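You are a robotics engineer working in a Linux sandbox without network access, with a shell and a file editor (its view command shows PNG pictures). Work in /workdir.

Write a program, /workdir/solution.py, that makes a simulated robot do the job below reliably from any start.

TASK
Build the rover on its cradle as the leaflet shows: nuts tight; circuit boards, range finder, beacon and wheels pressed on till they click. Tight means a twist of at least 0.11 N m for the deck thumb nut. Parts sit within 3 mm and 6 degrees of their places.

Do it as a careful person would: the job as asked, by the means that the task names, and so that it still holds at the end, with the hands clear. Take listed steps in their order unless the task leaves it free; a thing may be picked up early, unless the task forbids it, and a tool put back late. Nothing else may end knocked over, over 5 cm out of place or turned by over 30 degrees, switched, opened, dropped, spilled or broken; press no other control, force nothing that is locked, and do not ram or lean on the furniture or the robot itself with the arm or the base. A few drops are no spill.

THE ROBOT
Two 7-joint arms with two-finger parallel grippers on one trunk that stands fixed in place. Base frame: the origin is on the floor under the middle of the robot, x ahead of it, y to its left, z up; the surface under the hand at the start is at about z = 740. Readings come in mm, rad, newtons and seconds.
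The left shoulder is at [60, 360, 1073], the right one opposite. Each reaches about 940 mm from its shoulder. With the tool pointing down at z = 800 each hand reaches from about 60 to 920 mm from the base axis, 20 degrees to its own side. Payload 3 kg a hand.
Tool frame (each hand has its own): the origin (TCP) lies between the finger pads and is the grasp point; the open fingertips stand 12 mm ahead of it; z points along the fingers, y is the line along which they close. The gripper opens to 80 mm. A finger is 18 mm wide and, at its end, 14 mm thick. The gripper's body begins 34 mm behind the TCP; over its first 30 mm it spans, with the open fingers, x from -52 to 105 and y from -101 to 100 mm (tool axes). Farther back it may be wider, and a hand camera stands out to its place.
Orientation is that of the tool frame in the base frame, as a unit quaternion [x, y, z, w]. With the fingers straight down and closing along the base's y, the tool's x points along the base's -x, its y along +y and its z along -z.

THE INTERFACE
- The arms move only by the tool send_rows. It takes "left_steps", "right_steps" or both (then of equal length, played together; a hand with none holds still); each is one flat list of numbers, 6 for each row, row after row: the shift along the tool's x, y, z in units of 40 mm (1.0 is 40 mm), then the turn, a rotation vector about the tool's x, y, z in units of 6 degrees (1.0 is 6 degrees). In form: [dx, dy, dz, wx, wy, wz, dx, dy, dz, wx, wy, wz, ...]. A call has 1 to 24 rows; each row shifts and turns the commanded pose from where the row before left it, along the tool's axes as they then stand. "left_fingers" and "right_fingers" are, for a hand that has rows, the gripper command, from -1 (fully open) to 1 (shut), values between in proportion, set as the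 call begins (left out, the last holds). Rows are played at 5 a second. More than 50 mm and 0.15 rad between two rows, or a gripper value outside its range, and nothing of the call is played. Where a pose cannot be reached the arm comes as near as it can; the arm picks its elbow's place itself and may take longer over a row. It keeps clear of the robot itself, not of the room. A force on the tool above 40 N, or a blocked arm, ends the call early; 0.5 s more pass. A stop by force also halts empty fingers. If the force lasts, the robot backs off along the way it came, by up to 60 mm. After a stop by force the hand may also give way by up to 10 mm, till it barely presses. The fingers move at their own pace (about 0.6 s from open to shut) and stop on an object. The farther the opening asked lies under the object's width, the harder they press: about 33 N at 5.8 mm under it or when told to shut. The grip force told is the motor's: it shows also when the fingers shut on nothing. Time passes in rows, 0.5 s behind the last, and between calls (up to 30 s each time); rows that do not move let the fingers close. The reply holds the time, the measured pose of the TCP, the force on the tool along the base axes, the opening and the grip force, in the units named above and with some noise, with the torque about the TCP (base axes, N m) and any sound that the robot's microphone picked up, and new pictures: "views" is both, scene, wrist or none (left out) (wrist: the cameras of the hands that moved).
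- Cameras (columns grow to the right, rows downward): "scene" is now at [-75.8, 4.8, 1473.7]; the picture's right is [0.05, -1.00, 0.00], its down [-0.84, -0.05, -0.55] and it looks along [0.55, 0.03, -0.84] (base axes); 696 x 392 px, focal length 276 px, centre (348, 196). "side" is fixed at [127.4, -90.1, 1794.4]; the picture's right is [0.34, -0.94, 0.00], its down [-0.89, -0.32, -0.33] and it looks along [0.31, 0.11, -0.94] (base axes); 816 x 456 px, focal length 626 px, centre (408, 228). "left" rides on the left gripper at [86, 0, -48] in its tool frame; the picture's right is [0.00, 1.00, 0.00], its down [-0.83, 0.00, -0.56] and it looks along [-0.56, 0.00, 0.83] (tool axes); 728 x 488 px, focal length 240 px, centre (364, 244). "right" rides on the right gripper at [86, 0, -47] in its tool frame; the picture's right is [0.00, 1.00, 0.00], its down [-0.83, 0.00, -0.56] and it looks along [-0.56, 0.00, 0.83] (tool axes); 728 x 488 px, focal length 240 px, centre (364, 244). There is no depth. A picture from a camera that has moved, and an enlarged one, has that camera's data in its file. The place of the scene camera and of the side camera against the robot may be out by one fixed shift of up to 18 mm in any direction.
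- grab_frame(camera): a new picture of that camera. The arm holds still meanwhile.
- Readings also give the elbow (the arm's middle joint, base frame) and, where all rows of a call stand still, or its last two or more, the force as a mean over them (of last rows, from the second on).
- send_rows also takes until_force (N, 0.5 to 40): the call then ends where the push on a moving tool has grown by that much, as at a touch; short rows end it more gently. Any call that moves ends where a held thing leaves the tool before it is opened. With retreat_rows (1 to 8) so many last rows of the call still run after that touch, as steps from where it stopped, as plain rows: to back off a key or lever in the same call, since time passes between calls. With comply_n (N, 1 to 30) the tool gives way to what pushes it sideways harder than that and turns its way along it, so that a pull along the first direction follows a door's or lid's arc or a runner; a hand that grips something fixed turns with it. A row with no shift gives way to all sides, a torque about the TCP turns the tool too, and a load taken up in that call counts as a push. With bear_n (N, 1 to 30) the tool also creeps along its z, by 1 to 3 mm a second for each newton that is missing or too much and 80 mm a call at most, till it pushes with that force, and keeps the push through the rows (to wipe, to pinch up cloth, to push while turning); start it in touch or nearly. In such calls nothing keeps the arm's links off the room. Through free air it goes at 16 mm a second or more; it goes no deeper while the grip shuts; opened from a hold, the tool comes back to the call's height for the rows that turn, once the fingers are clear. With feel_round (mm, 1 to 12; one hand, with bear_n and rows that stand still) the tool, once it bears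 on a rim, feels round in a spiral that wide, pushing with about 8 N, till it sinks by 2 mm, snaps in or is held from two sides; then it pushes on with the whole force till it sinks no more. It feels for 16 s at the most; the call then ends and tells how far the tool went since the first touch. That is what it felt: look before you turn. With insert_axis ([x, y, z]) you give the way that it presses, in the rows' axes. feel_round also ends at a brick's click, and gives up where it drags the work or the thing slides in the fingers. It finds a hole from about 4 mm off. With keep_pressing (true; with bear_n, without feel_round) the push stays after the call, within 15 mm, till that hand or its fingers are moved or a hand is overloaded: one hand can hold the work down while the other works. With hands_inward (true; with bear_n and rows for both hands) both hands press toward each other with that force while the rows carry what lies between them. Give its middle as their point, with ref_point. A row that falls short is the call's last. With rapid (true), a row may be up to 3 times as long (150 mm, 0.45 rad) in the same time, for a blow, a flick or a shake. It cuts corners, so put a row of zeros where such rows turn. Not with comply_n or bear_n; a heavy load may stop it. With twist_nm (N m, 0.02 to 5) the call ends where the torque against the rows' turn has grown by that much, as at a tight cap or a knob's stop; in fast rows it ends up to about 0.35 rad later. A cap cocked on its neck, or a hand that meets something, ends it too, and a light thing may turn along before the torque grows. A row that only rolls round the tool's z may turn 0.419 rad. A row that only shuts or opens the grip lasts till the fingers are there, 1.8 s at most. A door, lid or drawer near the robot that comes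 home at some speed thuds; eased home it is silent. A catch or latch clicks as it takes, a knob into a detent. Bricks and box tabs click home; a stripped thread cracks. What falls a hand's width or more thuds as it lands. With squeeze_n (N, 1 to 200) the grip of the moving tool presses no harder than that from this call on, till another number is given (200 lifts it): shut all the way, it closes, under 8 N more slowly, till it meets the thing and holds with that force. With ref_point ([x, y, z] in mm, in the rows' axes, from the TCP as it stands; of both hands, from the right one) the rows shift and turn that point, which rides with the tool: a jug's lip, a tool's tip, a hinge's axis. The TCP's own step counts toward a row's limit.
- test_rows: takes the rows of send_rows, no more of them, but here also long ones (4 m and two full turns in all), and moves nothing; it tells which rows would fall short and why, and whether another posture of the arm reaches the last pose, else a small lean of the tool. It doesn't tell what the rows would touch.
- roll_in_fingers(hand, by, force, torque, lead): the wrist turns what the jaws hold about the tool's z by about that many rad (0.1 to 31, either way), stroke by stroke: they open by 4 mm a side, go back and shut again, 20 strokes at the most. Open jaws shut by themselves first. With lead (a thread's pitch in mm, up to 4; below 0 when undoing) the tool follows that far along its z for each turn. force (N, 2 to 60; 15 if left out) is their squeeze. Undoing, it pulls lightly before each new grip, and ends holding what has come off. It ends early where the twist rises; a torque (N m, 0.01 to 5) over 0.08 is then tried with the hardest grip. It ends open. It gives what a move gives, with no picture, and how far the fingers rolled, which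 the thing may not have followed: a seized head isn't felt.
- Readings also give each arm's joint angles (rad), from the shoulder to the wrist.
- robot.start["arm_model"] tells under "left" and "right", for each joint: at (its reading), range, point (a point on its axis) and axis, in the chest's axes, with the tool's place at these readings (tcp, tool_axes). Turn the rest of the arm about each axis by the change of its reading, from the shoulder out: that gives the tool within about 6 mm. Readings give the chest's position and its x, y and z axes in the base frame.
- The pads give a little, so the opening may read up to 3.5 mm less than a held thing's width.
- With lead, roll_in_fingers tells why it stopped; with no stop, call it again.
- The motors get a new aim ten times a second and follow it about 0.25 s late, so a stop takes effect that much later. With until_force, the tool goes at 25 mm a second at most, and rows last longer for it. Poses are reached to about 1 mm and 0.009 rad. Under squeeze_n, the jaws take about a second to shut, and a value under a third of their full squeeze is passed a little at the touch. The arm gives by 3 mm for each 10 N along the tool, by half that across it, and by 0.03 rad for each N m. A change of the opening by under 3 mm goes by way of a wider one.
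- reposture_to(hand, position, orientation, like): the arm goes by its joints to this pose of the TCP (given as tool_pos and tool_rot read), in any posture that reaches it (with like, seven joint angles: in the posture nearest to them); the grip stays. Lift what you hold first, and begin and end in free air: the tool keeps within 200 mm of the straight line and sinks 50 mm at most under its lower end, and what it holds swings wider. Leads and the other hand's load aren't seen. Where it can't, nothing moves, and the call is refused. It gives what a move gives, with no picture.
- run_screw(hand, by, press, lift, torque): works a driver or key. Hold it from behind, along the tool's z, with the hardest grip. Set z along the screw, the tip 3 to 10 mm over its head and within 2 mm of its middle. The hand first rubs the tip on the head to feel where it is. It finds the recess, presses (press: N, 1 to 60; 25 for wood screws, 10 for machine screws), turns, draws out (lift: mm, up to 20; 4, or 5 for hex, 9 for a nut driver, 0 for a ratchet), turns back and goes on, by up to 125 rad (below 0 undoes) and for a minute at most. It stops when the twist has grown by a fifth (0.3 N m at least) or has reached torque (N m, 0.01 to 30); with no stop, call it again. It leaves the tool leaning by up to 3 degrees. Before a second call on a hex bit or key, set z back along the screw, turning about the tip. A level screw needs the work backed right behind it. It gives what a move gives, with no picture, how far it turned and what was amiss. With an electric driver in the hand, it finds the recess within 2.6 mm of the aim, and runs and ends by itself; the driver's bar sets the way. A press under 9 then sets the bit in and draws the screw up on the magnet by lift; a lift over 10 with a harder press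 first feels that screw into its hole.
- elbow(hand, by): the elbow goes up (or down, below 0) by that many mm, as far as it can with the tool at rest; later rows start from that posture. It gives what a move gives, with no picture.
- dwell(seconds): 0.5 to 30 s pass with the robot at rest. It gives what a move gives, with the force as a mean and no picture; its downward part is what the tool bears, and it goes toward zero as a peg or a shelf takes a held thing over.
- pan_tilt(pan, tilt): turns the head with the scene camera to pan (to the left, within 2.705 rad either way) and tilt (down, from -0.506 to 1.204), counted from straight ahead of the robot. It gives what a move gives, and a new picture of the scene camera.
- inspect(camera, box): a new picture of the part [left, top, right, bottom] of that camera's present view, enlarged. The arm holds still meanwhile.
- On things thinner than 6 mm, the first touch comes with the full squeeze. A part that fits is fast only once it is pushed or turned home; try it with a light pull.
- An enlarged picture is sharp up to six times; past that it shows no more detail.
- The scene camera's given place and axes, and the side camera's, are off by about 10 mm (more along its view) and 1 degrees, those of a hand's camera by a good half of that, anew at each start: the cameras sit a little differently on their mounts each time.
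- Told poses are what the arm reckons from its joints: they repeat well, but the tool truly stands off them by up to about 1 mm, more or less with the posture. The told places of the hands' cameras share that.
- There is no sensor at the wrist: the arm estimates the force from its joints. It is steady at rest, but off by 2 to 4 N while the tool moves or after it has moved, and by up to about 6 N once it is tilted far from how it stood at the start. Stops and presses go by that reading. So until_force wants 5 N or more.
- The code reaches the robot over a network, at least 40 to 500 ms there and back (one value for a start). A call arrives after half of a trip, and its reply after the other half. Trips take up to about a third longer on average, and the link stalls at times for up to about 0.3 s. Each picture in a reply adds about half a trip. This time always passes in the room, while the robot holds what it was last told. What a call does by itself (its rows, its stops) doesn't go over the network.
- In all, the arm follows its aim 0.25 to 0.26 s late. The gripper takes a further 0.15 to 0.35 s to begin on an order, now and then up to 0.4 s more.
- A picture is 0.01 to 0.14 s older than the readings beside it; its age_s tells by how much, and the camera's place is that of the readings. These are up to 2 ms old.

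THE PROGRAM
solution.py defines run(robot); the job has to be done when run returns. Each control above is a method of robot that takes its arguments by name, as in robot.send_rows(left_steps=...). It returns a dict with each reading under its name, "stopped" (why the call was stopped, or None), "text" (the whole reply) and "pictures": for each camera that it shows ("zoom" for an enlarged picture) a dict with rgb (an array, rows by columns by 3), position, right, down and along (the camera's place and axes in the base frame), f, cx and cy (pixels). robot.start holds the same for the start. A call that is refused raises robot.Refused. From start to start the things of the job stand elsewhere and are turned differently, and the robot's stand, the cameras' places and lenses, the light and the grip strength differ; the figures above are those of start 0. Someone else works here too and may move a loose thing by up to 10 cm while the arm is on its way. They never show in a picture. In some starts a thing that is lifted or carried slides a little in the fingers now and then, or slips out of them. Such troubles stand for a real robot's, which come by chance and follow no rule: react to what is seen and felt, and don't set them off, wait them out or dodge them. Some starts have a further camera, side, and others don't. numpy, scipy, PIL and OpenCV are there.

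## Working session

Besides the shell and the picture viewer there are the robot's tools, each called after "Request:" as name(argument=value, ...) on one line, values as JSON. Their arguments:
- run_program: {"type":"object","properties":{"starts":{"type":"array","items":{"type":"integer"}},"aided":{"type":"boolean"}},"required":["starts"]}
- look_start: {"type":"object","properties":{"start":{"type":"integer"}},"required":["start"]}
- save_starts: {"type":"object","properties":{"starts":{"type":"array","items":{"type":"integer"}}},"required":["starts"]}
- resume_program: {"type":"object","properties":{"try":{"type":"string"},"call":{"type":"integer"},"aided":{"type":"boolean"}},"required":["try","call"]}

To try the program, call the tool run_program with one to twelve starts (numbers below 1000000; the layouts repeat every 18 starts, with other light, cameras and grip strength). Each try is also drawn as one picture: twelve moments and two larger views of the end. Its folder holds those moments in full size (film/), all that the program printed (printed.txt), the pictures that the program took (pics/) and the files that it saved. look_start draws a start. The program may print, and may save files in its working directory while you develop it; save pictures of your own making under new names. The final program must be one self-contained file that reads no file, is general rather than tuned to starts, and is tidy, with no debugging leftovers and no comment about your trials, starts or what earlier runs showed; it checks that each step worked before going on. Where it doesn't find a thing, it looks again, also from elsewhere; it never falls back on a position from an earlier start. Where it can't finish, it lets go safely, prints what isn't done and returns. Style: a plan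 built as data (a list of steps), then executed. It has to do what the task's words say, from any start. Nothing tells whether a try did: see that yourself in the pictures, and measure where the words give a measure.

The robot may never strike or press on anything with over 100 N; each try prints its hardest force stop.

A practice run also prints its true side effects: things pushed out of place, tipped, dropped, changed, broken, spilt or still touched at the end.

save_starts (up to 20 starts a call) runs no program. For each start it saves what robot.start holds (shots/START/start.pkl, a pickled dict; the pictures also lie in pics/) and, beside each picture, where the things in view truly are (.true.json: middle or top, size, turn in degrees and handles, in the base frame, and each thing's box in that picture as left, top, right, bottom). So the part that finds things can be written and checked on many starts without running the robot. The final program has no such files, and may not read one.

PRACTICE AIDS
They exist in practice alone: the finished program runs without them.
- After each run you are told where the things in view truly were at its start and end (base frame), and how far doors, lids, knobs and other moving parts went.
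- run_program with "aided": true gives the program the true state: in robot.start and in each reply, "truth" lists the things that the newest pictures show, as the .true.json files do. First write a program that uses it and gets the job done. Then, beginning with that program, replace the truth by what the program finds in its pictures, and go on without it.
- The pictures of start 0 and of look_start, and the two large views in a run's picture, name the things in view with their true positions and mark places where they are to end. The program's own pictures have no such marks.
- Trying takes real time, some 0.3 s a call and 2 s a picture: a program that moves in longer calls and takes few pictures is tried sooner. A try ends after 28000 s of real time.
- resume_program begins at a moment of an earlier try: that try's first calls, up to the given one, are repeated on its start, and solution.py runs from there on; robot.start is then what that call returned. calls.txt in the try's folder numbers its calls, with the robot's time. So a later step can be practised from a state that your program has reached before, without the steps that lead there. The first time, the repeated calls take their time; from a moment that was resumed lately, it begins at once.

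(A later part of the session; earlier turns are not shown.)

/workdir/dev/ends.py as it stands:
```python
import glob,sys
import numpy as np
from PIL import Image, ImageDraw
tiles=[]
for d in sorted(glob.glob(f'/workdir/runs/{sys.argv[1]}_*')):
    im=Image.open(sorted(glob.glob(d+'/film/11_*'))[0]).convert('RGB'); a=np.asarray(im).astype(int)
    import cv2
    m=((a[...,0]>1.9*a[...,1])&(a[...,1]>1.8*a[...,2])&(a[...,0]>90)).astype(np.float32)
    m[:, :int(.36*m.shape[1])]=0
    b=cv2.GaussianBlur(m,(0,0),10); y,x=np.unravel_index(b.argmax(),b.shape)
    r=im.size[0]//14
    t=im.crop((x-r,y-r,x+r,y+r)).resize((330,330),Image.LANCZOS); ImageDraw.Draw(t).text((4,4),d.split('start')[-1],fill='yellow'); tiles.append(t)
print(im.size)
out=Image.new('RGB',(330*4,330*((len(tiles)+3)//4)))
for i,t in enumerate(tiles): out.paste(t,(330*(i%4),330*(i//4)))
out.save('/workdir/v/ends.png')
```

Request:
run_program(starts=[290,291,292,293,294,295,296,297,298,299,300,301])

```text
start 290: the program ran to its end; ended at 1560 s after 442 calls; force stops 0; side effects: none; picture: runs/039_start290/film.png
truly, at the start (base frame, mm): gear motor middle [581.0, 6.0, 759.0], turned 78.0 degrees; gear motor middle [581.0, -306.0, 759.0], turned 102.0 degrees; battery pack middle [757.0, -468.0, 756.0], turned 146.0 degrees; deck spacer middle [684.0, 235.0, 751.0], turned -134.0 degrees; deck spacer middle [407.0, -180.0, 751.0], turned -4.0 degrees; deck spacer middle [552.0, -260.0, 759.0], turned -118.0 degrees; deck spacer middle [400.0, -2.0, 751.0], turned -156.0 degrees; rover deck middle [640.0, 112.0, 764.0], turned -90.0 degrees; deck thumb nut middle [535.0, -398.0, 754.0], turned 115.0 degrees; deck thumb nut middle [403.0, -97.0, 746.0], turned -98.0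 degrees; deck thumb nut middle [432.0, -426.0, 754.0], turned -174.0 degrees; deck thumb nut middle [589.0, -401.0, 754.0], turned 166.0 degrees; rover controller middle [487.0, -561.0, 749.0], turned -139.0 degrees; motor shield middle [649.0, -505.0, 753.0], turned 79.0 degrees; range finder middle [505.0, 87.0, 757.0], turned -146.0 degrees; rover beacon middle [432.0, -244.0, 765.0], turned 0.0 degrees
truly, at the end (base frame, mm): gear motor middle [658.0, -105.0, 787.0], turned 90.0 degrees; gear motor middle [658.0, -199.0, 787.0], turned 90.0 degrees; battery pack middle [590.0, -152.0, 785.0], turned -90.0 degrees; deck spacer middle [552.0, -192.0, 787.0], turned -163.0 degrees; deck spacer middle [704.0, -192.0, 787.0], turned -18.0 degrees; deck spacer middle [704.0, -113.0, 787.0], turned -161.0 degrees; deck spacer middle [551.0, -112.0, 787.0], turned -171.0 degrees; rover deck middle [628.0, -152.0, 805.0], turned -90.0 degrees; deck thumb nut middle [552.0, -112.0, 807.0], turned 116.0 degrees; deck thumb nut middle [704.0, -112.0, 807.0], turned -164.0 degrees; deck thumb nut middle [552.0, -192.0, 807.0], turned 171.0 degrees; deck thumb nut middle [704.0, -192.0, 807.0], turned 154.0 degrees; rover controller middle [628.0, -152.0, 816.0], turned -90.0 degrees; motor shield middle [624.0, -152.0, 828.0], turned -90.0 degrees; range finder middle [560.0, -152.0, 823.0], turned -89.0 degrees; rover beacon middle [694.0, -152.0, 819.0], turned 2.0 degrees

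start 291: the program ran to its end; ended at 1540 s after 459 calls; force stops 0; side effects: none; picture: runs/039_start291/film.png
truly, at the start (base frame, mm): gear motor middle [631.0, 156.0, 759.0], turned 84.0 degrees; gear motor middle [632.0, -155.0, 759.0], turned 97.0 degrees; battery pack middle [717.0, -383.0, 749.0], turned 11.0 degrees; deck spacer middle [458.0, 175.0, 751.0], turned 82.0 degrees; deck spacer middle [497.0, 297.0, 759.0], turned 10.0 degrees; deck spacer middle [602.0, 352.0, 746.0], turned 2.0 degrees; deck spacer middle [482.0, -9.0, 759.0], turned 50.0 degrees; rover deck middle [752.0, 305.0, 763.0], turned 103.0 degrees; deck thumb nut middle [623.0, -385.0, 746.0], turned 156.0 degrees; deck thumb nut middle [462.0, -242.0, 746.0], turned -20.0 degrees; deck thumb nut middle [835.0, -287.0, 746.0], turned -155.0 degrees; deck thumb nut middle [626.0, -200.0, 754.0], turned -59.0 degrees; rover controller middle [743.0, -222.0, 757.0], turned -21.0 degrees; motor shield middle [474.0, -297.0, 755.0], turned -84.0 degrees; range finder middle [531.0, -68.0, 769.0], turned 163.0 degrees; rover beacon middle [499.0, -168.0, 765.0], turned 28.0 degrees
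truly, at the end (base frame, mm): gear motor middle [707.0, 45.0, 787.0], turned 90.0 degrees; gear motor middle [708.0, -48.0, 787.0], turned 90.0 degrees; battery pack middle [640.0, -2.0, 785.0], turned -90.0 degrees; deck spacer middle [753.0, -41.0, 787.0], turned 52.0 degrees; deck spacer middle [600.0, 38.0, 787.0], turned -17.0 degrees; deck spacer middle [601.0, -43.0, 787.0], turned 31.0 degrees; deck spacer middle [753.0, 39.0, 787.0], turned 73.0 degrees; rover deck middle [677.0, -1.0, 805.0], turned -90.0 degrees; deck thumb nut middle [601.0, 38.0, 807.0], turned 160.0 degrees; deck thumb nut middle [753.0, -41.0, 807.0], turned -51.0 degrees; deck thumb nut middle [753.0, 39.0, 807.0], turned -166.0 degrees; deck thumb nut middle [601.0, -42.0, 807.0], turned -111.0 degrees; rover controller middle [677.0, -1.0, 816.0], turned -90.0 degrees; motor shield middle [673.0, -1.0, 828.0], turned -89.0 degrees; range finder middle [609.0, -2.0, 823.0], turned -90.0 degrees; rover beacon middle [743.0, -1.0, 819.0], turned 30.0 degrees

start 292: the program ran to its end; ended at 1338 s after 445 calls; force stops 0; side effects: none; picture: runs/039_start292/film.png
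truly, at the start (base frame, mm): gear motor middle [481.0, 6.0, 759.0], turned 83.0 degrees; gear motor middle [481.0, -306.0, 759.0], turned 96.0 degrees; battery pack middle [592.0, -455.0, 757.0], turned -19.0 degrees; deck spacer middle [312.0, -12.0, 751.0], turned 93.0 degrees; deck spacer middle [356.0, 7.0, 759.0], turned -85.0 degrees; deck spacer middle [319.0, -209.0, 751.0], turned 112.0 degrees; deck spacer middle [483.0, -44.0, 759.0], turned -62.0 degrees; rover deck middle [615.0, 146.0, 761.0], turned 96.0 degrees; deck thumb nut middle [407.0, -257.0, 754.0], turned 39.0 degrees; deck thumb nut middle [451.0, -578.0, 746.0], turned 168.0 degrees; deck thumb nut middle [609.0, -243.0, 754.0], turned -158.0 degrees; deck thumb nut middle [550.0, -230.0, 754.0], turned -21.0 degrees; rover controller middle [340.0, -396.0, 757.0], turned -22.0 degrees; motor shield middle [457.0, -508.0, 753.0], turned 160.0 degrees; range finder middle [402.0, -57.0, 769.0], turned -175.0 degrees; rover beacon middle [347.0, 46.0, 765.0], turned 98.0 degrees
truly, at the end (base frame, mm): gear motor middle [558.0, -104.0, 787.0], turned 91.0 degrees; gear motor middle [558.0, -198.0, 787.0], turned 90.0 degrees; battery pack middle [491.0, -151.0, 785.0], turned -90.0 degrees; deck spacer middle [453.0, -192.0, 787.0], turned -19.0 degrees; deck spacer middle [452.0, -112.0, 787.0], turned -92.0 degrees; deck spacer middle [604.0, -191.0, 787.0], turned 99.0 degrees; deck spacer middle [604.0, -110.0, 787.0], turned -82.0 degrees; rover deck middle [528.0, -151.0, 805.0], turned -90.0 degrees; deck thumb nut middle [604.0, -191.0, 807.0], turned 10.0 degrees; deck thumb nut middle [452.0, -112.0, 807.0], turned -177.0 degrees; deck thumb nut middle [452.0, -192.0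, 807.0], turned -101.0 degrees; deck thumb nut middle [604.0, -111.0, 807.0], turned -47.0 degrees; rover controller middle [528.0, -151.0, 816.0], turned -90.0 degrees; motor shield middle [524.0, -151.0, 828.0], turned -90.0 degrees; range finder middle [461.0, -151.0, 823.0], turned -90.0 degrees; rover beacon middle [594.0, -150.0, 819.0], turned 70.0 degrees

start 293: the program ran to its end; ended at 1406 s after 427 calls; force stops 0; side effects: none; picture: runs/039_start293/film.png
truly, at the start (base frame, mm): gear motor middle [531.0, 6.0, 759.0], turned 77.0 degrees; gear motor middle [532.0, -305.0, 759.0], turned 103.0 degrees; battery pack middle [720.0, -442.0, 754.0], turned 84.0 degrees; deck spacer middle [373.0, 129.0, 751.0], turned -26.0 degrees; deck spacer middle [417.0, -16.0, 759.0], turned -30.0 degrees; deck spacer middle [517.0, 127.0, 759.0], turned -98.0 degrees; deck spacer middle [542.0, 232.0, 751.0], turned 127.0 degrees; rover deck middle [628.0, 146.0, 764.0], turned -91.0 degrees; deck thumb nut middle [411.0, -257.0, 754.0], turned -18.0 degrees; deck thumb nut middle [511.0, -424.0, 754.0], turned 155.0 degrees; deck thumb nut middle [570.0, -511.0, 746.0], turned -38.0 degrees; deck thumb nut middle [394.0, -437.0, 754.0], turned -172.0 degrees; rover controller middle [545.0, -607.0, 749.0], turned 25.0 degrees; motor shield middle [575.0, -381.0, 757.0], turned 4.0 degrees; range finder middle [450.0, 243.0, 761.0], turned 14.0 degrees; rover beacon middle [657.0, -339.0, 765.0], turned -41.0 degrees
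truly, at the end (base frame, mm): gear motor middle [612.0, -103.0, 787.0], turned 90.0 degrees; gear motor middle [612.0, -198.0, 787.0], turned 91.0 degrees; battery pack middle [544.0, -150.0, 785.0], turned -90.0 degrees; deck spacer middle [505.0, -111.0, 787.0], turned -55.0 degrees; deck spacer middle [657.0, -110.0, 787.0], turned -44.0 degrees; deck spacer middle [657.0, -190.0, 787.0], turned -108.0 degrees; deck spacer middle [505.0, -190.0, 787.0], turned 89.0 degrees; rover deck middle [581.0, -150.0, 805.0], turned -90.0 degrees; deck thumb nut middle [657.0, -110.0, 807.0], turned -47.0 degrees; deck thumb nut middle [657.0, -190.0, 807.0], turned 144.0 degrees; deck thumb nut middle [505.0, -190.0, 807.0], turned -39.0 degrees; deck thumb nut middle [505.0, -110.0, 807.0], turned -168.0 degrees; rover controller middle [581.0, -150.0, 816.0], turned -90.0 degrees; motor shield middle [577.0, -150.0, 828.0], turned -90.0 degrees; range finder middle [513.0, -150.0, 823.0], turned -90.0 degrees; rover beacon middle [647.0, -150.0, 819.0], turned -13.0 degrees

start 294: the program ran to its end; ended at 1457 s after 463 calls; force stops 0; side effects: none; picture: runs/039_start294/film.png
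truly, at the start (base frame, mm): gear motor middle [531.0, 106.0, 759.0], turned 83.0 degrees; gear motor middle [532.0, -205.0, 759.0], turned 98.0 degrees; battery pack middle [715.0, -372.0, 754.0], turned 88.0 degrees; deck spacer middle [599.0, 350.0, 751.0], turned 77.0 degrees; deck spacer middle [349.0, 177.0, 751.0], turned -27.0 degrees; deck spacer middle [346.0, 103.0, 751.0], turned -83.0 degrees; deck spacer middle [569.0, -166.0, 759.0], turned 60.0 degrees; rover deck middle [590.0, 212.0, 764.0], turned -90.0 degrees; deck thumb nut middle [515.0, 40.0, 754.0], turned -28.0 degrees; deck thumb nut middle [542.0, -262.0, 754.0], turned 83.0 degrees; deck thumb nut middle [462.0, -261.0, 754.0], turned -80.0 degrees; deck thumb nut middle [640.0, -312.0, 754.0], turned 114.0 degrees; rover controller middle [604.0, -469.0, 749.0], turned -134.0 degrees; motor shield middle [443.0, -453.0, 749.0], turned -156.0 degrees; range finder middle [387.0, 69.0, 769.0], turned 68.0 degrees; rover beacon middle [428.0, 138.0, 765.0], turned -20.0 degrees
truly, at the end (base frame, mm): gear motor middle [610.0, -5.0, 787.0], turned 91.0 degrees; gear motor middle [610.0, -99.0, 787.0], turned 90.0 degrees; battery pack middle [542.0, -53.0, 785.0], turned -89.0 degrees; deck spacer middle [503.0, -13.0, 787.0], turned 38.0 degrees; deck spacer middle [656.0, -92.0, 787.0], turned -41.0 degrees; deck spacer middle [655.0, -12.0, 787.0], turned -110.0 degrees; deck spacer middle [504.0, -93.0, 787.0], turned -2.0 degrees; rover deck middle [580.0, -53.0, 805.0], turned -90.0 degrees; deck thumb nut middle [655.0, -12.0, 807.0], turned -68.0 degrees; deck thumb nut middle [656.0, -92.0, 807.0], turned 55.0 degrees; deck thumb nut middle [503.0, -13.0, 807.0], turned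 -95.0 degrees; deck thumb nut middle [504.0, -93.0, 807.0], turned 98.0 degrees; rover controller middle [580.0, -53.0, 816.0], turned -90.0 degrees; motor shield middle [576.0, -53.0, 828.0], turned -90.0 degrees; range finder middle [512.0, -53.0, 823.0], turned -90.0 degrees; rover beacon middle [646.0, -52.0, 819.0], turned -28.0 degrees

start 295: the program ran to its end; ended at 1334 s after 442 calls; force stops 0; side effects: none; picture: runs/039_start295/film.png
truly, at the start (base frame, mm): gear motor middle [581.0, 156.0, 759.0], turned 78.0 degrees; gear motor middle [582.0, -155.0, 759.0], turned 101.0 degrees; battery pack middle [665.0, -271.0, 757.0], turned -166.0 degrees; deck spacer middle [417.0, 4.0, 746.0], turned 89.0 degrees; deck spacer middle [568.0, 223.0, 759.0], turned 136.0 degrees; deck spacer middle [476.0, 384.0, 751.0], turned 169.0 degrees; deck spacer middle [767.0, -12.0, 751.0], turned -134.0 degrees; rover deck middle [693.0, 292.0, 764.0], turned 81.0 degrees; deck thumb nut middle [517.0, -365.0, 746.0], turned -2.0 degrees; deck thumb nut middle [408.0, -246.0, 746.0], turned 30.0 degrees; deck thumb nut middle [544.0, -79.0, 754.0], turned 140.0 degrees; deck thumb nut middle [506.0, 15.0, 754.0], turned 94.0 degrees; rover controller middle [812.0, -307.0, 749.0], turned -172.0 degrees; motor shield middle [651.0, -391.0, 749.0], turned 154.0 degrees; range finder middle [575.0, -252.0, 769.0], turned 150.0 degrees; rover beacon middle [447.0, -93.0, 765.0], turned 6.0 degrees
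truly, at the end (base frame, mm): gear motor middle [660.0, 46.0, 787.0], turned 90.0 degrees; gear motor middle [660.0, -48.0, 787.0], turned 90.0 degrees; battery pack middle [593.0, -1.0, 785.0], turned -90.0 degrees; deck spacer middle [554.0, 39.0, 787.0], turned -179.0 degrees; deck spacer middle [706.0, -41.0, 787.0], turned 123.0 degrees; deck spacer middle [554.0, -41.0, 787.0], turned 128.0 degrees; deck spacer middle [705.0, 39.0, 787.0], turned -129.0 degrees; rover deck middle [629.0, -1.0, 805.0], turned -90.0 degrees; deck thumb nut middle [554.0, -41.0, 807.0], turned -9.0 degrees; deck thumb nut middle [554.0, 39.0, 807.0], turned 37.0 degrees; deck thumb nut middle [706.0, 39.0, 807.0], turned 112.0 degrees; deck thumb nut middle [706.0, -41.0, 807.0], turned 37.0 degrees; rover controller middle [629.0, -1.0, 816.0], turned -90.0 degrees; motor shield middle [625.0, -1.0, 828.0], turned -90.0 degrees; range finder middle [562.0, -1.0, 823.0], turned -89.0 degrees; rover beacon middle [695.0, -1.0, 819.0], turned -3.0 degrees

start 296: the program ran to its end; ended at 1397 s after 471 calls; force stops 0; side effects: none; picture: runs/039_start296/film.png
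truly, at the start (base frame, mm): gear motor middle [531.0, 106.0, 759.0], turned 82.0 degrees; gear motor middle [532.0, -205.0, 759.0], turned 97.0 degrees; battery pack middle [600.0, -290.0, 757.0], turned 74.0 degrees; deck spacer middle [443.0, 303.0, 751.0], turned 156.0 degrees; deck spacer middle [369.0, 5.0, 751.0], turned 97.0 degrees; deck spacer middle [369.0, -21.0, 746.0], turned 90.0 degrees; deck spacer middle [691.0, 129.0, 759.0], turned -49.0 degrees; rover deck middle [607.0, 230.0, 764.0], turned 75.0 degrees; deck thumb nut middle [498.0, 41.0, 754.0], turned 119.0 degrees; deck thumb nut middle [407.0, -290.0, 754.0], turned -80.0 degrees; deck thumb nut middle [369.0, -165.0, 746.0], turned -163.0 degrees; deck thumb nut middle [388.0, -243.0, 754.0], turned -88.0 degrees; rover controller middle [600.0, -436.0, 749.0], turned -163.0 degrees; motor shield middle [502.0, -347.0, 757.0], turned 21.0 degrees; range finder middle [575.0, -148.0, 769.0], turned -124.0 degrees; rover beacon middle [393.0, 194.0, 765.0], turned 123.0 degrees
truly, at the end (base frame, mm): gear motor middle [610.0, -6.0, 787.0], turned 91.0 degrees; gear motor middle [611.0, -100.0, 787.0], turned 90.0 degrees; battery pack middle [543.0, -54.0, 785.0], turned -90.0 degrees; deck spacer middle [504.0, -94.0, 787.0], turned 113.0 degrees; deck spacer middle [656.0, -93.0, 787.0], turned 31.0 degrees; deck spacer middle [504.0, -14.0, 787.0], turned -179.0 degrees; deck spacer middle [656.0, -13.0, 787.0], turned -60.0 degrees; rover deck middle [580.0, -54.0, 805.0], turned -90.0 degrees; deck thumb nut middle [656.0, -13.0, 807.0], turned 87.0 degrees; deck thumb nut middle [504.0, -14.0, 807.0], turned -94.0 degrees; deck thumb nut middle [504.0, -94.0, 807.0],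 turned -79.0 degrees; deck thumb nut middle [656.0, -93.0, 807.0], turned -122.0 degrees; rover controller middle [580.0, -54.0, 816.0], turned -89.0 degrees; motor shield middle [576.0, -54.0, 828.0], turned -90.0 degrees; range finder middle [513.0, -54.0, 823.0], turned -90.0 degrees; rover beacon middle [646.0, -53.0, 819.0], turned 95.0 degrees

start 297: the program ran to its end; ended at 1508 s after 463 calls; force stops 0; side effects: none; picture: runs/039_start297/film.png
truly, at the start (base frame, mm): gear motor middle [531.0, 106.0, 759.0], turned 86.0 degrees; gear motor middle [532.0, -205.0, 759.0], turned 94.0 degrees; battery pack middle [619.0, -285.0, 757.0], turned 127.0 degrees; deck spacer middle [692.0, 87.0, 759.0], turned -97.0 degrees; deck spacer middle [621.0, 65.0, 759.0], turned -162.0 degrees; deck spacer middle [578.0, 323.0, 751.0], turned -10.0 degrees; deck spacer middle [421.0, 74.0, 759.0], turned -105.0 degrees; rover deck middle [590.0, 212.0, 764.0], turned -90.0 degrees; deck thumb nut middle [447.0, -87.0, 754.0], turned -49.0 degrees; deck thumb nut middle [495.0, -360.0, 754.0], turned -158.0 degrees; deck thumb nut middle [750.0, -297.0, 746.0], turned -116.0 degrees; deck thumb nut middle [428.0, -164.0, 754.0], turned 91.0 degrees; rover controller middle [425.0, -421.0, 754.0], turned 28.0 degrees; motor shield middle [387.0, -280.0, 757.0], turned -59.0 degrees; range finder middle [572.0, 46.0, 769.0], turned -95.0 degrees; rover beacon middle [471.0, 92.0, 765.0], turned 96.0 degrees
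truly, at the end (base frame, mm): gear motor middle [610.0, -5.0, 787.0], turned 90.0 degrees; gear motor middle [610.0, -99.0, 787.0], turned 90.0 degrees; battery pack middle [542.0, -52.0, 785.0], turned -90.0 degrees; deck spacer middle [656.0, -91.0, 787.0], turned -100.0 degrees; deck spacer middle [655.0, -11.0, 787.0], turned 152.0 degrees; deck spacer middle [504.0, -92.0, 787.0], turned -50.0 degrees; deck spacer middle [503.0, -12.0, 787.0], turned -144.0 degrees; rover deck middle [580.0, -51.0, 805.0], turned -90.0 degrees; deck thumb nut middle [655.0, -12.0, 807.0], turned -81.0 degrees; deck thumb nut middle [503.0, -12.0, 807.0], turned -155.0 degrees; deck thumb nut middle [504.0, -92.0, 807.0], turned -66.0 degrees; deck thumb nut middle [656.0, -92.0, 807.0], turned 59.0 degrees; rover controller middle [580.0, -51.0, 816.0], turned -89.0 degrees; motor shield middle [576.0, -51.0, 828.0], turned -89.0 degrees; range finder middle [512.0, -52.0, 823.0], turned -90.0 degrees; rover beacon middle [646.0, -51.0, 819.0], turned 67.0 degrees
rear left nut: the part has moved

start 298: the program ran to its end; ended at 1439 s after 484 calls; force stops 0; side effects: none; picture: runs/039_start298/film.png
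truly, at the start (base frame, mm): gear motor middle [581.0, 156.0, 759.0], turned 81.0 degrees; gear motor middle [581.0, -156.0, 759.0], turned 99.0 degrees; battery pack middle [781.0, -316.0, 754.0], turned -51.0 degrees; deck spacer middle [682.0, 109.0, 759.0], turned 160.0 degrees; deck spacer middle [742.0, 66.0, 759.0], turned -107.0 degrees; deck spacer middle [515.0, 93.0, 759.0], turned 90.0 degrees; deck spacer middle [764.0, 186.0, 746.0], turned -92.0 degrees; rover deck middle [636.0, 274.0, 764.0], turned 83.0 degrees; deck thumb nut middle [483.0, 120.0, 754.0], turned 45.0 degrees; deck thumb nut middle [613.0, 110.0, 754.0], turned -165.0 degrees; deck thumb nut middle [571.0, 86.0, 754.0], turned -19.0 degrees; deck thumb nut middle [640.0, -274.0, 754.0], turned -102.0 degrees; rover controller middle [640.0, -382.0, 753.0], turned -146.0 degrees; motor shield middle [506.0, -384.0, 749.0], turned 101.0 degrees; range finder middle [437.0, -115.0, 769.0], turned -1.0 degrees; rover beacon middle [529.0, -112.0, 765.0], turned -21.0 degrees
truly, at the end (base frame, mm): gear motor middle [655.0, 44.0, 787.0], turned 90.0 degrees; gear motor middle [655.0, -50.0, 787.0], turned 90.0 degrees; battery pack middle [588.0, -3.0, 785.0], turned -90.0 degrees; deck spacer middle [701.0, -43.0, 787.0], turned -94.0 degrees; deck spacer middle [701.0, 37.0, 787.0], turned -105.0 degrees; deck spacer middle [549.0, 37.0, 787.0], turned 65.0 degrees; deck spacer middle [549.0, -43.0, 787.0], turned 43.0 degrees; rover deck middle [625.0, -2.0, 805.0], turned -90.0 degrees; deck thumb nut middle [549.0, 37.0, 807.0], turned 10.0 degrees; deck thumb nut middle [701.0, 37.0, 807.0], turned 158.0 degrees; deck thumb nut middle [701.0, -43.0, 807.0], turned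 -52.0 degrees; deck thumb nut middle [549.0, -43.0, 807.0], turned -112.0 degrees; rover controller middle [625.0, -2.0, 816.0], turned -90.0 degrees; motor shield middle [621.0, -2.0, 828.0], turned -90.0 degrees; range finder middle [558.0, -3.0, 823.0], turned -90.0 degrees; rover beacon middle [691.0, -2.0, 819.0], turned -21.0 degrees

start 299: the program ran to its end; ended at 1519 s after 451 calls; force stops 0; side effects: none; picture: runs/039_start299/film.png
truly, at the start (base frame, mm): gear motor middle [431.0, 156.0, 759.0], turned 77.0 degrees; gear motor middle [432.0, -155.0, 759.0], turned 103.0 degrees; battery pack middle [554.0, -221.0, 757.0], turned 44.0 degrees; deck spacer middle [557.0, 188.0, 759.0], turned 100.0 degrees; deck spacer middle [364.0, 191.0, 759.0], turned -87.0 degrees; deck spacer middle [265.0, -7.0, 751.0], turned 96.0 degrees; deck spacer middle [299.0, -98.0, 759.0], turned 100.0 degrees; rover deck middle [490.0, 262.0, 764.0], turned -90.0 degrees; deck thumb nut middle [311.0, -129.0, 754.0], turned -70.0 degrees; deck thumb nut middle [404.0, -78.0, 754.0], turned 13.0 degrees; deck thumb nut middle [251.0, -268.0, 746.0], turned -76.0 degrees; deck thumb nut middle [605.0, -358.0, 746.0], turned -178.0 degrees; rover controller middle [447.0, -252.0, 757.0], turned 85.0 degrees; motor shield middle [472.0, -444.0, 749.0], turned 131.0 degrees; range finder middle [595.0, 37.0, 769.0], turned -89.0 degrees; rover beacon middle [321.0, 124.0, 765.0], turned 10.0 degrees
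truly, at the end (base frame, mm): gear motor middle [507.0, 48.0, 787.0], turned 91.0 degrees; gear motor middle [508.0, -45.0, 787.0], turned 90.0 degrees; battery pack middle [440.0, 0.0, 785.0], turned -89.0 degrees; deck spacer middle [553.0, 42.0, 787.0], turned 46.0 degrees; deck spacer middle [401.0, -40.0, 787.0], turned -107.0 degrees; deck spacer middle [401.0, 40.0, 787.0], turned 82.0 degrees; deck spacer middle [554.0, -38.0, 787.0], turned 129.0 degrees; rover deck middle [477.0, 1.0, 805.0], turned -89.0 degrees; deck thumb nut middle [554.0, -38.0, 807.0], turned -106.0 degrees; deck thumb nut middle [553.0, 42.0, 807.0], turned -2.0 degrees; deck thumb nut middle [402.0, -40.0, 807.0], turned -81.0 degrees; deck thumb nut middle [401.0, 40.0, 807.0], turned -138.0 degrees; rover controller middle [477.0, 1.0, 816.0], turned -89.0 degrees; motor shield middle [473.0, 1.0, 828.0], turned -89.0 degrees; range finder middle [410.0, 0.0, 823.0], turned -89.0 degrees; rover beacon middle [543.0, 2.0, 819.0], turned 39.0 degrees

start 300: the program ran to its end; ended at 1441 s after 461 calls; force stops 0; side effects: none; picture: runs/039_start300/film.png
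truly, at the start (base frame, mm): gear motor middle [481.0, 106.0, 759.0], turned 76.0 degrees; gear motor middle [482.0, -205.0, 759.0], turned 103.0 degrees; battery pack middle [622.0, -265.0, 757.0], turned -131.0 degrees; deck spacer middle [405.0, -2.0, 759.0], turned 85.0 degrees; deck spacer middle [413.0, 90.0, 759.0], turned 161.0 degrees; deck spacer middle [303.0, 205.0, 751.0], turned -122.0 degrees; deck spacer middle [640.0, 127.0, 759.0], turned -28.0 degrees; rover deck middle [540.0, 212.0, 764.0], turned -90.0 degrees; deck thumb nut middle [611.0, 36.0, 754.0], turned 60.0 degrees; deck thumb nut middle [425.0, -403.0, 750.0], turned 6.0 degrees; deck thumb nut middle [329.0, -456.0, 746.0], turned 167.0 degrees; rover controller middle [372.0, -163.0, 757.0], turned -68.0 degrees; motor shield middle [636.0, -375.0, 756.0], turned 28.0 degrees; range finder middle [313.0, -39.0, 761.0], turned -124.0 degrees; rover beacon middle [423.0, -261.0, 765.0], turned 37.0 degrees; rover wheel middle [591.0, 100.0, 778.0], turned -2.0 degrees
truly, at the end (base frame, mm): gear motor middle [559.0, -6.0, 787.0], turned 90.0 degrees; gear motor middle [558.0, -100.0, 787.0], turned 89.0 degrees; battery pack middle [491.0, -52.0, 785.0], turned -91.0 degrees; deck spacer middle [604.0, -93.0, 787.0], turned 64.0 degrees; deck spacer middle [452.0, -12.0, 787.0], turned 132.0 degrees; deck spacer middle [452.0, -93.0, 787.0], turned 134.0 degrees; deck spacer middle [604.0, -13.0, 787.0], turned -45.0 degrees; rover deck middle [528.0, -52.0, 805.0], turned -90.0 degrees; deck thumb nut middle [604.0, -13.0, 807.0], turned 25.0 degrees; deck thumb nut middle [604.0, -93.0, 807.0], turned -157.0 degrees; deck thumb nut middle [452.0, -13.0, 807.0], turned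 9.0 degrees; deck thumb nut middle [452.0, -93.0, 807.0], turned -170.0 degrees; rover controller middle [528.0, -52.0, 816.0], turned -90.0 degrees; motor shield middle [524.0, -52.0, 828.0], turned -90.0 degrees; range finder middle [460.0, -52.0, 823.0], turned -89.0 degrees; rover beacon middle [594.0, -53.0, 819.0], turned 55.0 degrees

start 301: the program ran to its end; ended at 1404 s after 478 calls; force stops 0; side effects: none; picture: runs/039_start301/film.png
truly, at the start (base frame, mm): gear motor middle [481.0, 156.0, 759.0], turned 73.0 degrees; gear motor middle [482.0, -155.0, 759.0], turned 106.0 degrees; battery pack middle [656.0, -286.0, 757.0], turned 22.0 degrees; deck spacer middle [447.0, 367.0, 751.0], turned -67.0 degrees; deck spacer middle [424.0, 297.0, 759.0], turned 123.0 degrees; deck spacer middle [398.0, 131.0, 759.0], turned 151.0 degrees; deck spacer middle [342.0, 156.0, 759.0], turned 123.0 degrees; rover deck middle [611.0, 299.0, 761.0], turned -87.0 degrees; deck thumb nut middle [321.0, 103.0, 748.0], turned 160.0 degrees; deck thumb nut middle [547.0, 86.0, 754.0], turned 157.0 degrees; deck thumb nut middle [332.0, -196.0, 754.0], turned -171.0 degrees; deck thumb nut middle [347.0, -266.0, 754.0], turned -90.0 degrees; rover controller middle [398.0, -432.0, 749.0], turned 18.0 degrees; motor shield middle [490.0, -348.0, 755.0], turned -23.0 degrees; range finder middle [481.0, -263.0, 769.0], turned 134.0 degrees; rover beacon middle [467.0, 240.0, 765.0], turned -167.0 degrees
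truly, at the end (base frame, mm): gear motor middle [559.0, 47.0, 787.0], turned 90.0 degrees; gear motor middle [559.0, -46.0, 787.0], turned 89.0 degrees; battery pack middle [492.0, 0.0, 785.0], turned -90.0 degrees; deck spacer middle [452.0, -40.0, 787.0], turned -135.0 degrees; deck spacer middle [453.0, 41.0, 787.0], turned 93.0 degrees; deck spacer middle [605.0, 40.0, 787.0], turned -174.0 degrees; deck spacer middle [605.0, -39.0, 787.0], turned 121.0 degrees; rover deck middle [529.0, 1.0, 805.0], turned -90.0 degrees; deck thumb nut middle [453.0, 40.0, 807.0], turned 69.0 degrees; deck thumb nut middle [605.0, 41.0, 807.0], turned 115.0 degrees; deck thumb nut middle [605.0, -39.0, 807.0], turned 161.0 degrees; deck thumb nut middle [453.0, -40.0, 807.0], turned -90.0 degrees; rover controller middle [529.0, 1.0, 816.0], turned -90.0 degrees; motor shield middle [525.0, 1.0, 828.0], turned -90.0 degrees; range finder middle [461.0, 1.0, 823.0], turned -90.0 degrees; rover beacon middle [595.0, 1.0, 819.0], turned 149.0 degrees
```

```bash
cd /workdir && python3 dev/ends.py 039 && for d in runs/039_start*; do echo "$d: $(cat $d/printed.txt | tr '\n' ';')"; done; cmp solution.py dev/final_v3.py && cmp solution.py runs/039_start301/solution.py && echo same; grep -n "#" solution.py | grep -v "# ---" | head -20
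```

```text
(640, 400)
runs/039_start290: 
runs/039_start291: 
runs/039_start292: 
runs/039_start293: 
runs/039_start294: 
runs/039_start295: 
runs/039_start296: 
runs/039_start297: rear left nut: the part has moved;
runs/039_start298: 
runs/039_start299: 
runs/039_start300: 
runs/039_start301: 
same
18:# Frames and solids (mm and degrees; a pose is a 4 x 4 matrix)
200:# Pictures and the fitting of shapes to them
203:# For each material: the scatter of its hue, and its colours from shade to glare. Wood and mat lead with their usual one.
452:# The kit and the hand. Parts are drawn as they stand in the finished rover:
453:# x to its rear, z up, the origin in the middle of the underside.
595:# Finding things
889:# The arms
1065:# Choosing grips and paths
1255:# The job
```

View /workdir/v/ends.png

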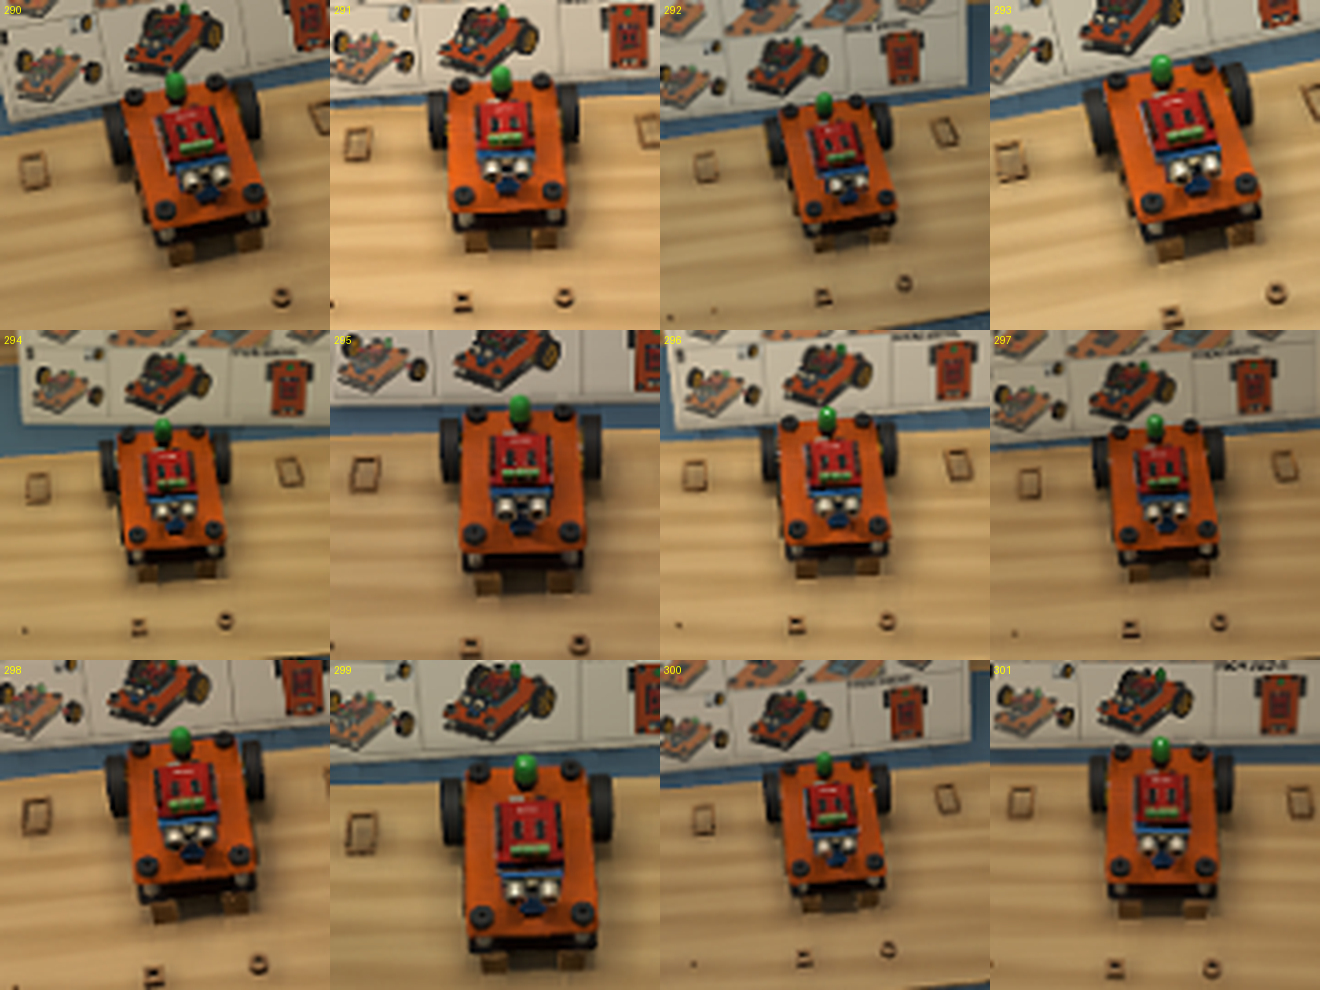

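Request:
run_program(starts=[302,303,304,305,306,307])

```text
start 302: the program ran to its end; ended at 1394 s after 475 calls; force stops 0; side effects: none; picture: runs/040_start302/film.png
truly, at the start (base frame, mm): gear motor middle [631.0, 6.0, 759.0], turned 83.0 degrees; gear motor middle [632.0, -305.0, 759.0], turned 97.0 degrees; battery pack middle [723.0, -374.0, 757.0], turned -80.0 degrees; deck spacer middle [544.0, 220.0, 751.0], turned 177.0 degrees; deck spacer middle [548.0, 38.0, 759.0], turned 39.0 degrees; deck spacer middle [572.0, -44.0, 759.0], turned -74.0 degrees; deck spacer middle [464.0, -49.0, 751.0], turned 123.0 degrees; rover deck middle [690.0, 112.0, 764.0], turned -90.0 degrees; deck thumb nut middle [586.0, -262.0, 754.0], turned 162.0 degrees; deck thumb nut middle [460.0, -135.0, 746.0], turned -86.0 degrees; deck thumb nut middle [634.0, -244.0, 754.0], turned 126.0 degrees; deck thumb nut middle [811.0, -404.0, 750.0], turned 83.0 degrees; rover controller middle [566.0, -576.0, 749.0], turned -114.0 degrees; motor shield middle [563.0, -375.0, 757.0], turned -26.0 degrees; range finder middle [487.0, 116.0, 769.0], turned -98.0 degrees; rover beacon middle [757.0, -54.0, 765.0], turned -121.0 degrees
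truly, at the end (base frame, mm): gear motor middle [708.0, -105.0, 787.0], turned 91.0 degrees; gear motor middle [708.0, -198.0, 787.0], turned 90.0 degrees; battery pack middle [641.0, -152.0, 785.0], turned -89.0 degrees; deck spacer middle [602.0, -192.0, 787.0], turned 135.0 degrees; deck spacer middle [754.0, -191.0, 787.0], turned 39.0 degrees; deck spacer middle [753.0, -111.0, 787.0], turned -66.0 degrees; deck spacer middle [602.0, -112.0, 787.0], turned 92.0 degrees; rover deck middle [678.0, -151.0, 805.0], turned -90.0 degrees; deck thumb nut middle [754.0, -191.0, 807.0], turned 129.0 degrees; deck thumb nut middle [602.0, -112.0, 807.0], turned -156.0 degrees; deck thumb nut middle [754.0, -111.0, 807.0], turned 101.0 degrees; deck thumb nut middle [602.0, -192.0, 807.0], turned 144.0 degrees; rover controller middle [678.0, -151.0, 816.0], turned -90.0 degrees; motor shield middle [674.0, -151.0, 828.0], turned -90.0 degrees; range finder middle [610.0, -151.0, 823.0], turned -90.0 degrees; rover beacon middle [744.0, -151.0, 819.0], turned -155.0 degrees

start 303: the program ran to its end; ended at 1540 s after 484 calls; force stops 0; side effects: none; picture: runs/040_start303/film.png
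truly, at the start (base frame, mm): gear motor middle [531.0, 156.0, 759.0], turned 91.0 degrees; gear motor middle [532.0, -155.0, 759.0], turned 90.0 degrees; battery pack middle [497.0, -388.0, 749.0], turned -171.0 degrees; deck spacer middle [389.0, 327.0, 759.0], turned 47.0 degrees; deck spacer middle [474.0, 259.0, 759.0], turned 134.0 degrees; deck spacer middle [646.0, 77.0, 759.0], turned -180.0 degrees; deck spacer middle [689.0, 107.0, 759.0], turned 161.0 degrees; rover deck middle [590.0, 262.0, 764.0], turned -90.0 degrees; deck thumb nut middle [553.0, -79.0, 754.0], turned 11.0 degrees; deck thumb nut middle [442.0, -100.0, 754.0], turned 114.0 degrees; deck thumb nut middle [610.0, -102.0, 754.0], turned 104.0 degrees; deck thumb nut middle [611.0, -194.0, 754.0], turned 95.0 degrees; rover controller middle [386.0, -226.0, 757.0], turned 10.0 degrees; motor shield middle [569.0, -261.0, 757.0], turned -131.0 degrees; range finder middle [358.0, -12.0, 749.0], turned -124.0 degrees; rover beacon middle [499.0, -206.0, 765.0], turned 52.0 degrees
truly, at the end (base frame, mm): gear motor middle [609.0, 47.0, 787.0], turned 90.0 degrees; gear motor middle [609.0, -47.0, 787.0], turned 90.0 degrees; battery pack middle [542.0, -1.0, 785.0], turned -90.0 degrees; deck spacer middle [503.0, -41.0, 787.0], turned 92.0 degrees; deck spacer middle [502.0, 40.0, 787.0], turned 106.0 degrees; deck spacer middle [655.0, 40.0, 787.0], turned 99.0 degrees; deck spacer middle [655.0, -40.0, 787.0], turned 160.0 degrees; rover deck middle [579.0, 0.0, 805.0], turned -90.0 degrees; deck thumb nut middle [655.0, -40.0, 807.0], turned -17.0 degrees; deck thumb nut middle [503.0, 40.0, 807.0], turned 90.0 degrees; deck thumb nut middle [655.0, 40.0, 807.0], turned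 88.0 degrees; deck thumb nut middle [503.0, -40.0, 807.0], turned 85.0 degrees; rover controller middle [579.0, 0.0, 816.0], turned -90.0 degrees; motor shield middle [575.0, 0.0, 828.0], turned -90.0 degrees; range finder middle [512.0, 0.0, 823.0], turned -90.0 degrees; rover beacon middle [645.0, 0.0, 819.0], turned 57.0 degrees
right motor: the part has moved

start 304: the program ran to its end; ended at 579 s after 302 calls; force stops 0; side effects: none; picture: runs/040_start304/film.png
truly, at the start (base frame, mm): gear motor middle [531.0, 106.0, 759.0], turned 89.0 degrees; gear motor middle [532.0, -206.0, 759.0], turned 90.0 degrees; battery pack middle [559.0, -278.0, 757.0], turned 143.0 degrees; deck spacer middle [349.0, 205.0, 751.0], turned -130.0 degrees; deck spacer middle [386.0, -101.0, 759.0], turned -72.0 degrees; deck spacer middle [713.0, 32.0, 746.0], turned -103.0 degrees; deck spacer middle [550.0, 66.0, 759.0], turned -58.0 degrees; rover deck middle [590.0, 212.0, 764.0], turned -90.0 degrees; deck thumb nut middle [372.0, 1.0, 748.0], turned -153.0 degrees; deck thumb nut middle [641.0, -403.0, 750.0], turned -113.0 degrees; deck thumb nut middle [457.0, -32.0, 754.0], turned -70.0 degrees; deck thumb nut middle [390.0, -181.0, 754.0], turned -67.0 degrees; rover controller middle [412.0, -251.0, 757.0], turned 141.0 degrees; motor shield middle [466.0, -503.0, 749.0], turned -112.0 degrees; range finder middle [635.0, -142.0, 769.0], turned 81.0 degrees; rover beacon middle [450.0, 57.0, 765.0], turned 0.0 degrees
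truly, at the end (base frame, mm): gear motor middle [611.0, -3.0, 787.0], turned 68.0 degrees; gear motor middle [611.0, -97.0, 787.0], turned 113.0 degrees; battery pack middle [544.0, -50.0, 785.0], turned -90.0 degrees; deck spacer middle [504.0, -10.0, 787.0], turned -138.0 degrees; deck spacer middle [656.0, -89.0, 787.0], turned -91.0 degrees; deck spacer middle [505.0, -90.0, 787.0], turned 165.0 degrees; deck spacer middle [657.0, -9.0, 787.0], turned -58.0 degrees; rover deck middle [590.0, 212.0, 764.0], turned -90.0 degrees; deck thumb nut middle [372.0, 1.0, 748.0], turned -153.0 degrees; deck thumb nut middle [641.0, -403.0, 750.0], turned -113.0 degrees; deck thumb nut middle [457.0, -32.0, 754.0], turned -70.0 degrees; deck thumb nut middle [390.0, -181.0, 754.0], turned -67.0 degrees; rover controller middle [412.0, -251.0, 757.0], turned 141.0 degrees; motor shield middle [466.0, -503.0, 749.0], turned -112.0 degrees; range finder middle [636.0, -142.0, 769.0], turned 81.0 degrees; rover beacon middle [450.0, 57.0, 765.0], turned 0.0 degrees
front right spacer: the part is not home
front right spacer: the part is not where it was
Not done (the part is not to be found): front right spacer, deck, rear left nut, rear right nut, front left nut, front right nut, controller, shield, beacon, range finder, left wheel, right wheel

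start 305: the program ran to its end; ended at 1378 s after 434 calls; force stops 0; side effects: none; picture: runs/040_start305/film.png
truly, at the start (base frame, mm): gear motor middle [581.0, 6.0, 759.0], turned 87.0 degrees; gear motor middle [582.0, -305.0, 759.0], turned 93.0 degrees; battery pack middle [611.0, -383.0, 757.0], turned 8.0 degrees; deck spacer middle [555.0, -59.0, 759.0], turned 138.0 degrees; deck spacer middle [474.0, 13.0, 759.0], turned 92.0 degrees; deck spacer middle [404.0, -173.0, 751.0], turned 93.0 degrees; deck spacer middle [417.0, 164.0, 751.0], turned -23.0 degrees; rover deck middle [640.0, 112.0, 764.0], turned -90.0 degrees; deck thumb nut middle [605.0, -246.0, 754.0], turned 131.0 degrees; deck thumb nut middle [502.0, -439.0, 754.0], turned -2.0 degrees; deck thumb nut middle [679.0, -244.0, 754.0], turned 101.0 degrees; deck thumb nut middle [488.0, -519.0, 746.0], turned -57.0 degrees; rover controller middle [647.0, -541.0, 749.0], turned 0.0 degrees; motor shield middle [424.0, -273.0, 753.0], turned 178.0 degrees; range finder middle [464.0, 189.0, 769.0], turned 64.0 degrees; rover beacon middle [652.0, -42.0, 765.0], turned 130.0 degrees
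truly, at the end (base frame, mm): gear motor middle [656.0, -106.0, 787.0], turned 90.0 degrees; gear motor middle [656.0, -200.0, 787.0], turned 90.0 degrees; battery pack middle [589.0, -153.0, 785.0], turned -90.0 degrees; deck spacer middle [702.0, -113.0, 787.0], turned 107.0 degrees; deck spacer middle [550.0, -113.0, 787.0], turned 78.0 degrees; deck spacer middle [702.0, -193.0, 787.0], turned 70.0 degrees; deck spacer middle [550.0, -194.0, 787.0], turned -133.0 degrees; rover deck middle [626.0, -153.0, 805.0], turned -90.0 degrees; deck thumb nut middle [702.0, -193.0, 807.0], turned 99.0 degrees; deck thumb nut middle [550.0, -113.0, 807.0], turned -5.0 degrees; deck thumb nut middle [702.0, -113.0, 807.0], turned 69.0 degrees; deck thumb nut middle [550.0, -193.0, 807.0], turned -51.0 degrees; rover controller middle [626.0, -153.0, 816.0], turned -90.0 degrees; motor shield middle [622.0, -153.0, 828.0], turned -90.0 degrees; range finder middle [559.0, -153.0, 823.0], turned -90.0 degrees; rover beacon middle [692.0, -153.0, 819.0], turned -167.0 degrees

start 306: the program ran to its end; ended at 1441 s after 471 calls; force stops 0; side effects: none; picture: runs/040_start306/film.png
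truly, at the start (base frame, mm): gear motor middle [431.0, 156.0, 759.0], turned 87.0 degrees; gear motor middle [432.0, -155.0, 759.0], turned 93.0 degrees; battery pack middle [477.0, -234.0, 757.0], turned 169.0 degrees; deck spacer middle [319.0, 352.0, 746.0], turned -175.0 degrees; deck spacer middle [380.0, 305.0, 759.0], turned -37.0 degrees; deck spacer middle [322.0, 301.0, 759.0], turned -17.0 degrees; deck spacer middle [598.0, 347.0, 751.0], turned -179.0 degrees; rover deck middle [490.0, 262.0, 764.0], turned -90.0 degrees; deck thumb nut middle [492.0, -102.0, 754.0], turned 12.0 degrees; deck thumb nut middle [253.0, -28.0, 746.0], turned -141.0 degrees; deck thumb nut middle [576.0, -353.0, 750.0], turned -9.0 degrees; deck thumb nut middle [351.0, -89.0, 754.0], turned -149.0 degrees; rover controller middle [433.0, -436.0, 749.0], turned 55.0 degrees; motor shield middle [287.0, -134.0, 753.0], turned 159.0 degrees; range finder middle [272.0, 366.0, 761.0], turned -135.0 degrees; rover beacon middle [395.0, 97.0, 765.0], turned -116.0 degrees
truly, at the end (base frame, mm): gear motor middle [510.0, 46.0, 787.0], turned 91.0 degrees; gear motor middle [511.0, -48.0, 787.0], turned 90.0 degrees; battery pack middle [443.0, -1.0, 785.0], turned -90.0 degrees; deck spacer middle [404.0, -41.0, 787.0], turned 0.0 degrees; deck spacer middle [556.0, -41.0, 787.0], turned -40.0 degrees; deck spacer middle [404.0, 38.0, 787.0], turned -57.0 degrees; deck spacer middle [556.0, 39.0, 787.0], turned 149.0 degrees; rover deck middle [480.0, -1.0, 805.0], turned -90.0 degrees; deck thumb nut middle [556.0, 39.0, 807.0], turned -19.0 degrees; deck thumb nut middle [404.0, 39.0, 807.0], turned 175.0 degrees; deck thumb nut middle [404.0, -41.0, 807.0], turned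 -158.0 degrees; deck thumb nut middle [556.0, -41.0, 807.0], turned 161.0 degrees; rover controller middle [480.0, -1.0, 816.0], turned -90.0 degrees; motor shield middle [476.0, -1.0, 828.0], turned -90.0 degrees; range finder middle [413.0, -1.0, 823.0], turned -90.0 degrees; rover beacon middle [546.0, -1.0, 819.0], turned -115.0 degrees
front right spacer: stopped (left hand): the held thing left the tool

start 307: the program ran to its end; ended at 1422 s after 452 calls; force stops 0; side effects: none; picture: runs/040_start307/film.png
truly, at the start (base frame, mm): gear motor middle [631.0, 106.0, 759.0], turned 88.0 degrees; gear motor middle [632.0, -205.0, 759.0], turned 92.0 degrees; battery pack middle [677.0, -257.0, 757.0], turned 5.0 degrees; deck spacer middle [488.0, 329.0, 751.0], turned 58.0 degrees; deck spacer middle [544.0, 101.0, 759.0], turned 86.0 degrees; deck spacer middle [812.0, 8.0, 751.0], turned -31.0 degrees; deck spacer middle [463.0, -101.0, 751.0], turned 118.0 degrees; rover deck middle [690.0, 212.0, 764.0], turned -90.0 degrees; deck thumb nut middle [633.0, -428.0, 746.0], turned -167.0 degrees; deck thumb nut middle [747.0, -260.0, 754.0], turned -85.0 degrees; deck thumb nut middle [482.0, -210.0, 754.0], turned 129.0 degrees; deck thumb nut middle [483.0, -285.0, 754.0], turned -24.0 degrees; rover controller middle [552.0, -465.0, 749.0], turned -81.0 degrees; motor shield middle [533.0, -95.0, 759.0], turned 179.0 degrees; range finder middle [586.0, 43.0, 769.0], turned 95.0 degrees; rover beacon middle [553.0, 210.0, 765.0], turned 86.0 degrees
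truly, at the end (base frame, mm): gear motor middle [711.0, -5.0, 787.0], turned 90.0 degrees; gear motor middle [711.0, -98.0, 787.0], turned 90.0 degrees; battery pack middle [643.0, -51.0, 785.0], turned -90.0 degrees; deck spacer middle [604.0, -92.0, 787.0], turned 20.0 degrees; deck spacer middle [756.0, -92.0, 787.0], turned 89.0 degrees; deck spacer middle [756.0, -12.0, 787.0], turned 0.0 degrees; deck spacer middle [605.0, -12.0, 787.0], turned 86.0 degrees; rover deck middle [681.0, -52.0, 805.0], turned -90.0 degrees; deck thumb nut middle [604.0, -91.0, 807.0], turned -170.0 degrees; deck thumb nut middle [756.0, -12.0, 807.0], turned -92.0 degrees; deck thumb nut middle [756.0, -92.0, 807.0], turned 101.0 degrees; deck thumb nut middle [604.0, -11.0, 807.0], turned -33.0 degrees; rover controller middle [681.0, -52.0, 816.0], turned -90.0 degrees; motor shield middle [677.0, -52.0, 828.0], turned -90.0 degrees; range finder middle [613.0, -52.0, 823.0], turned -90.0 degrees; rover beacon middle [747.0, -52.0, 819.0], turned 72.0 degrees
```

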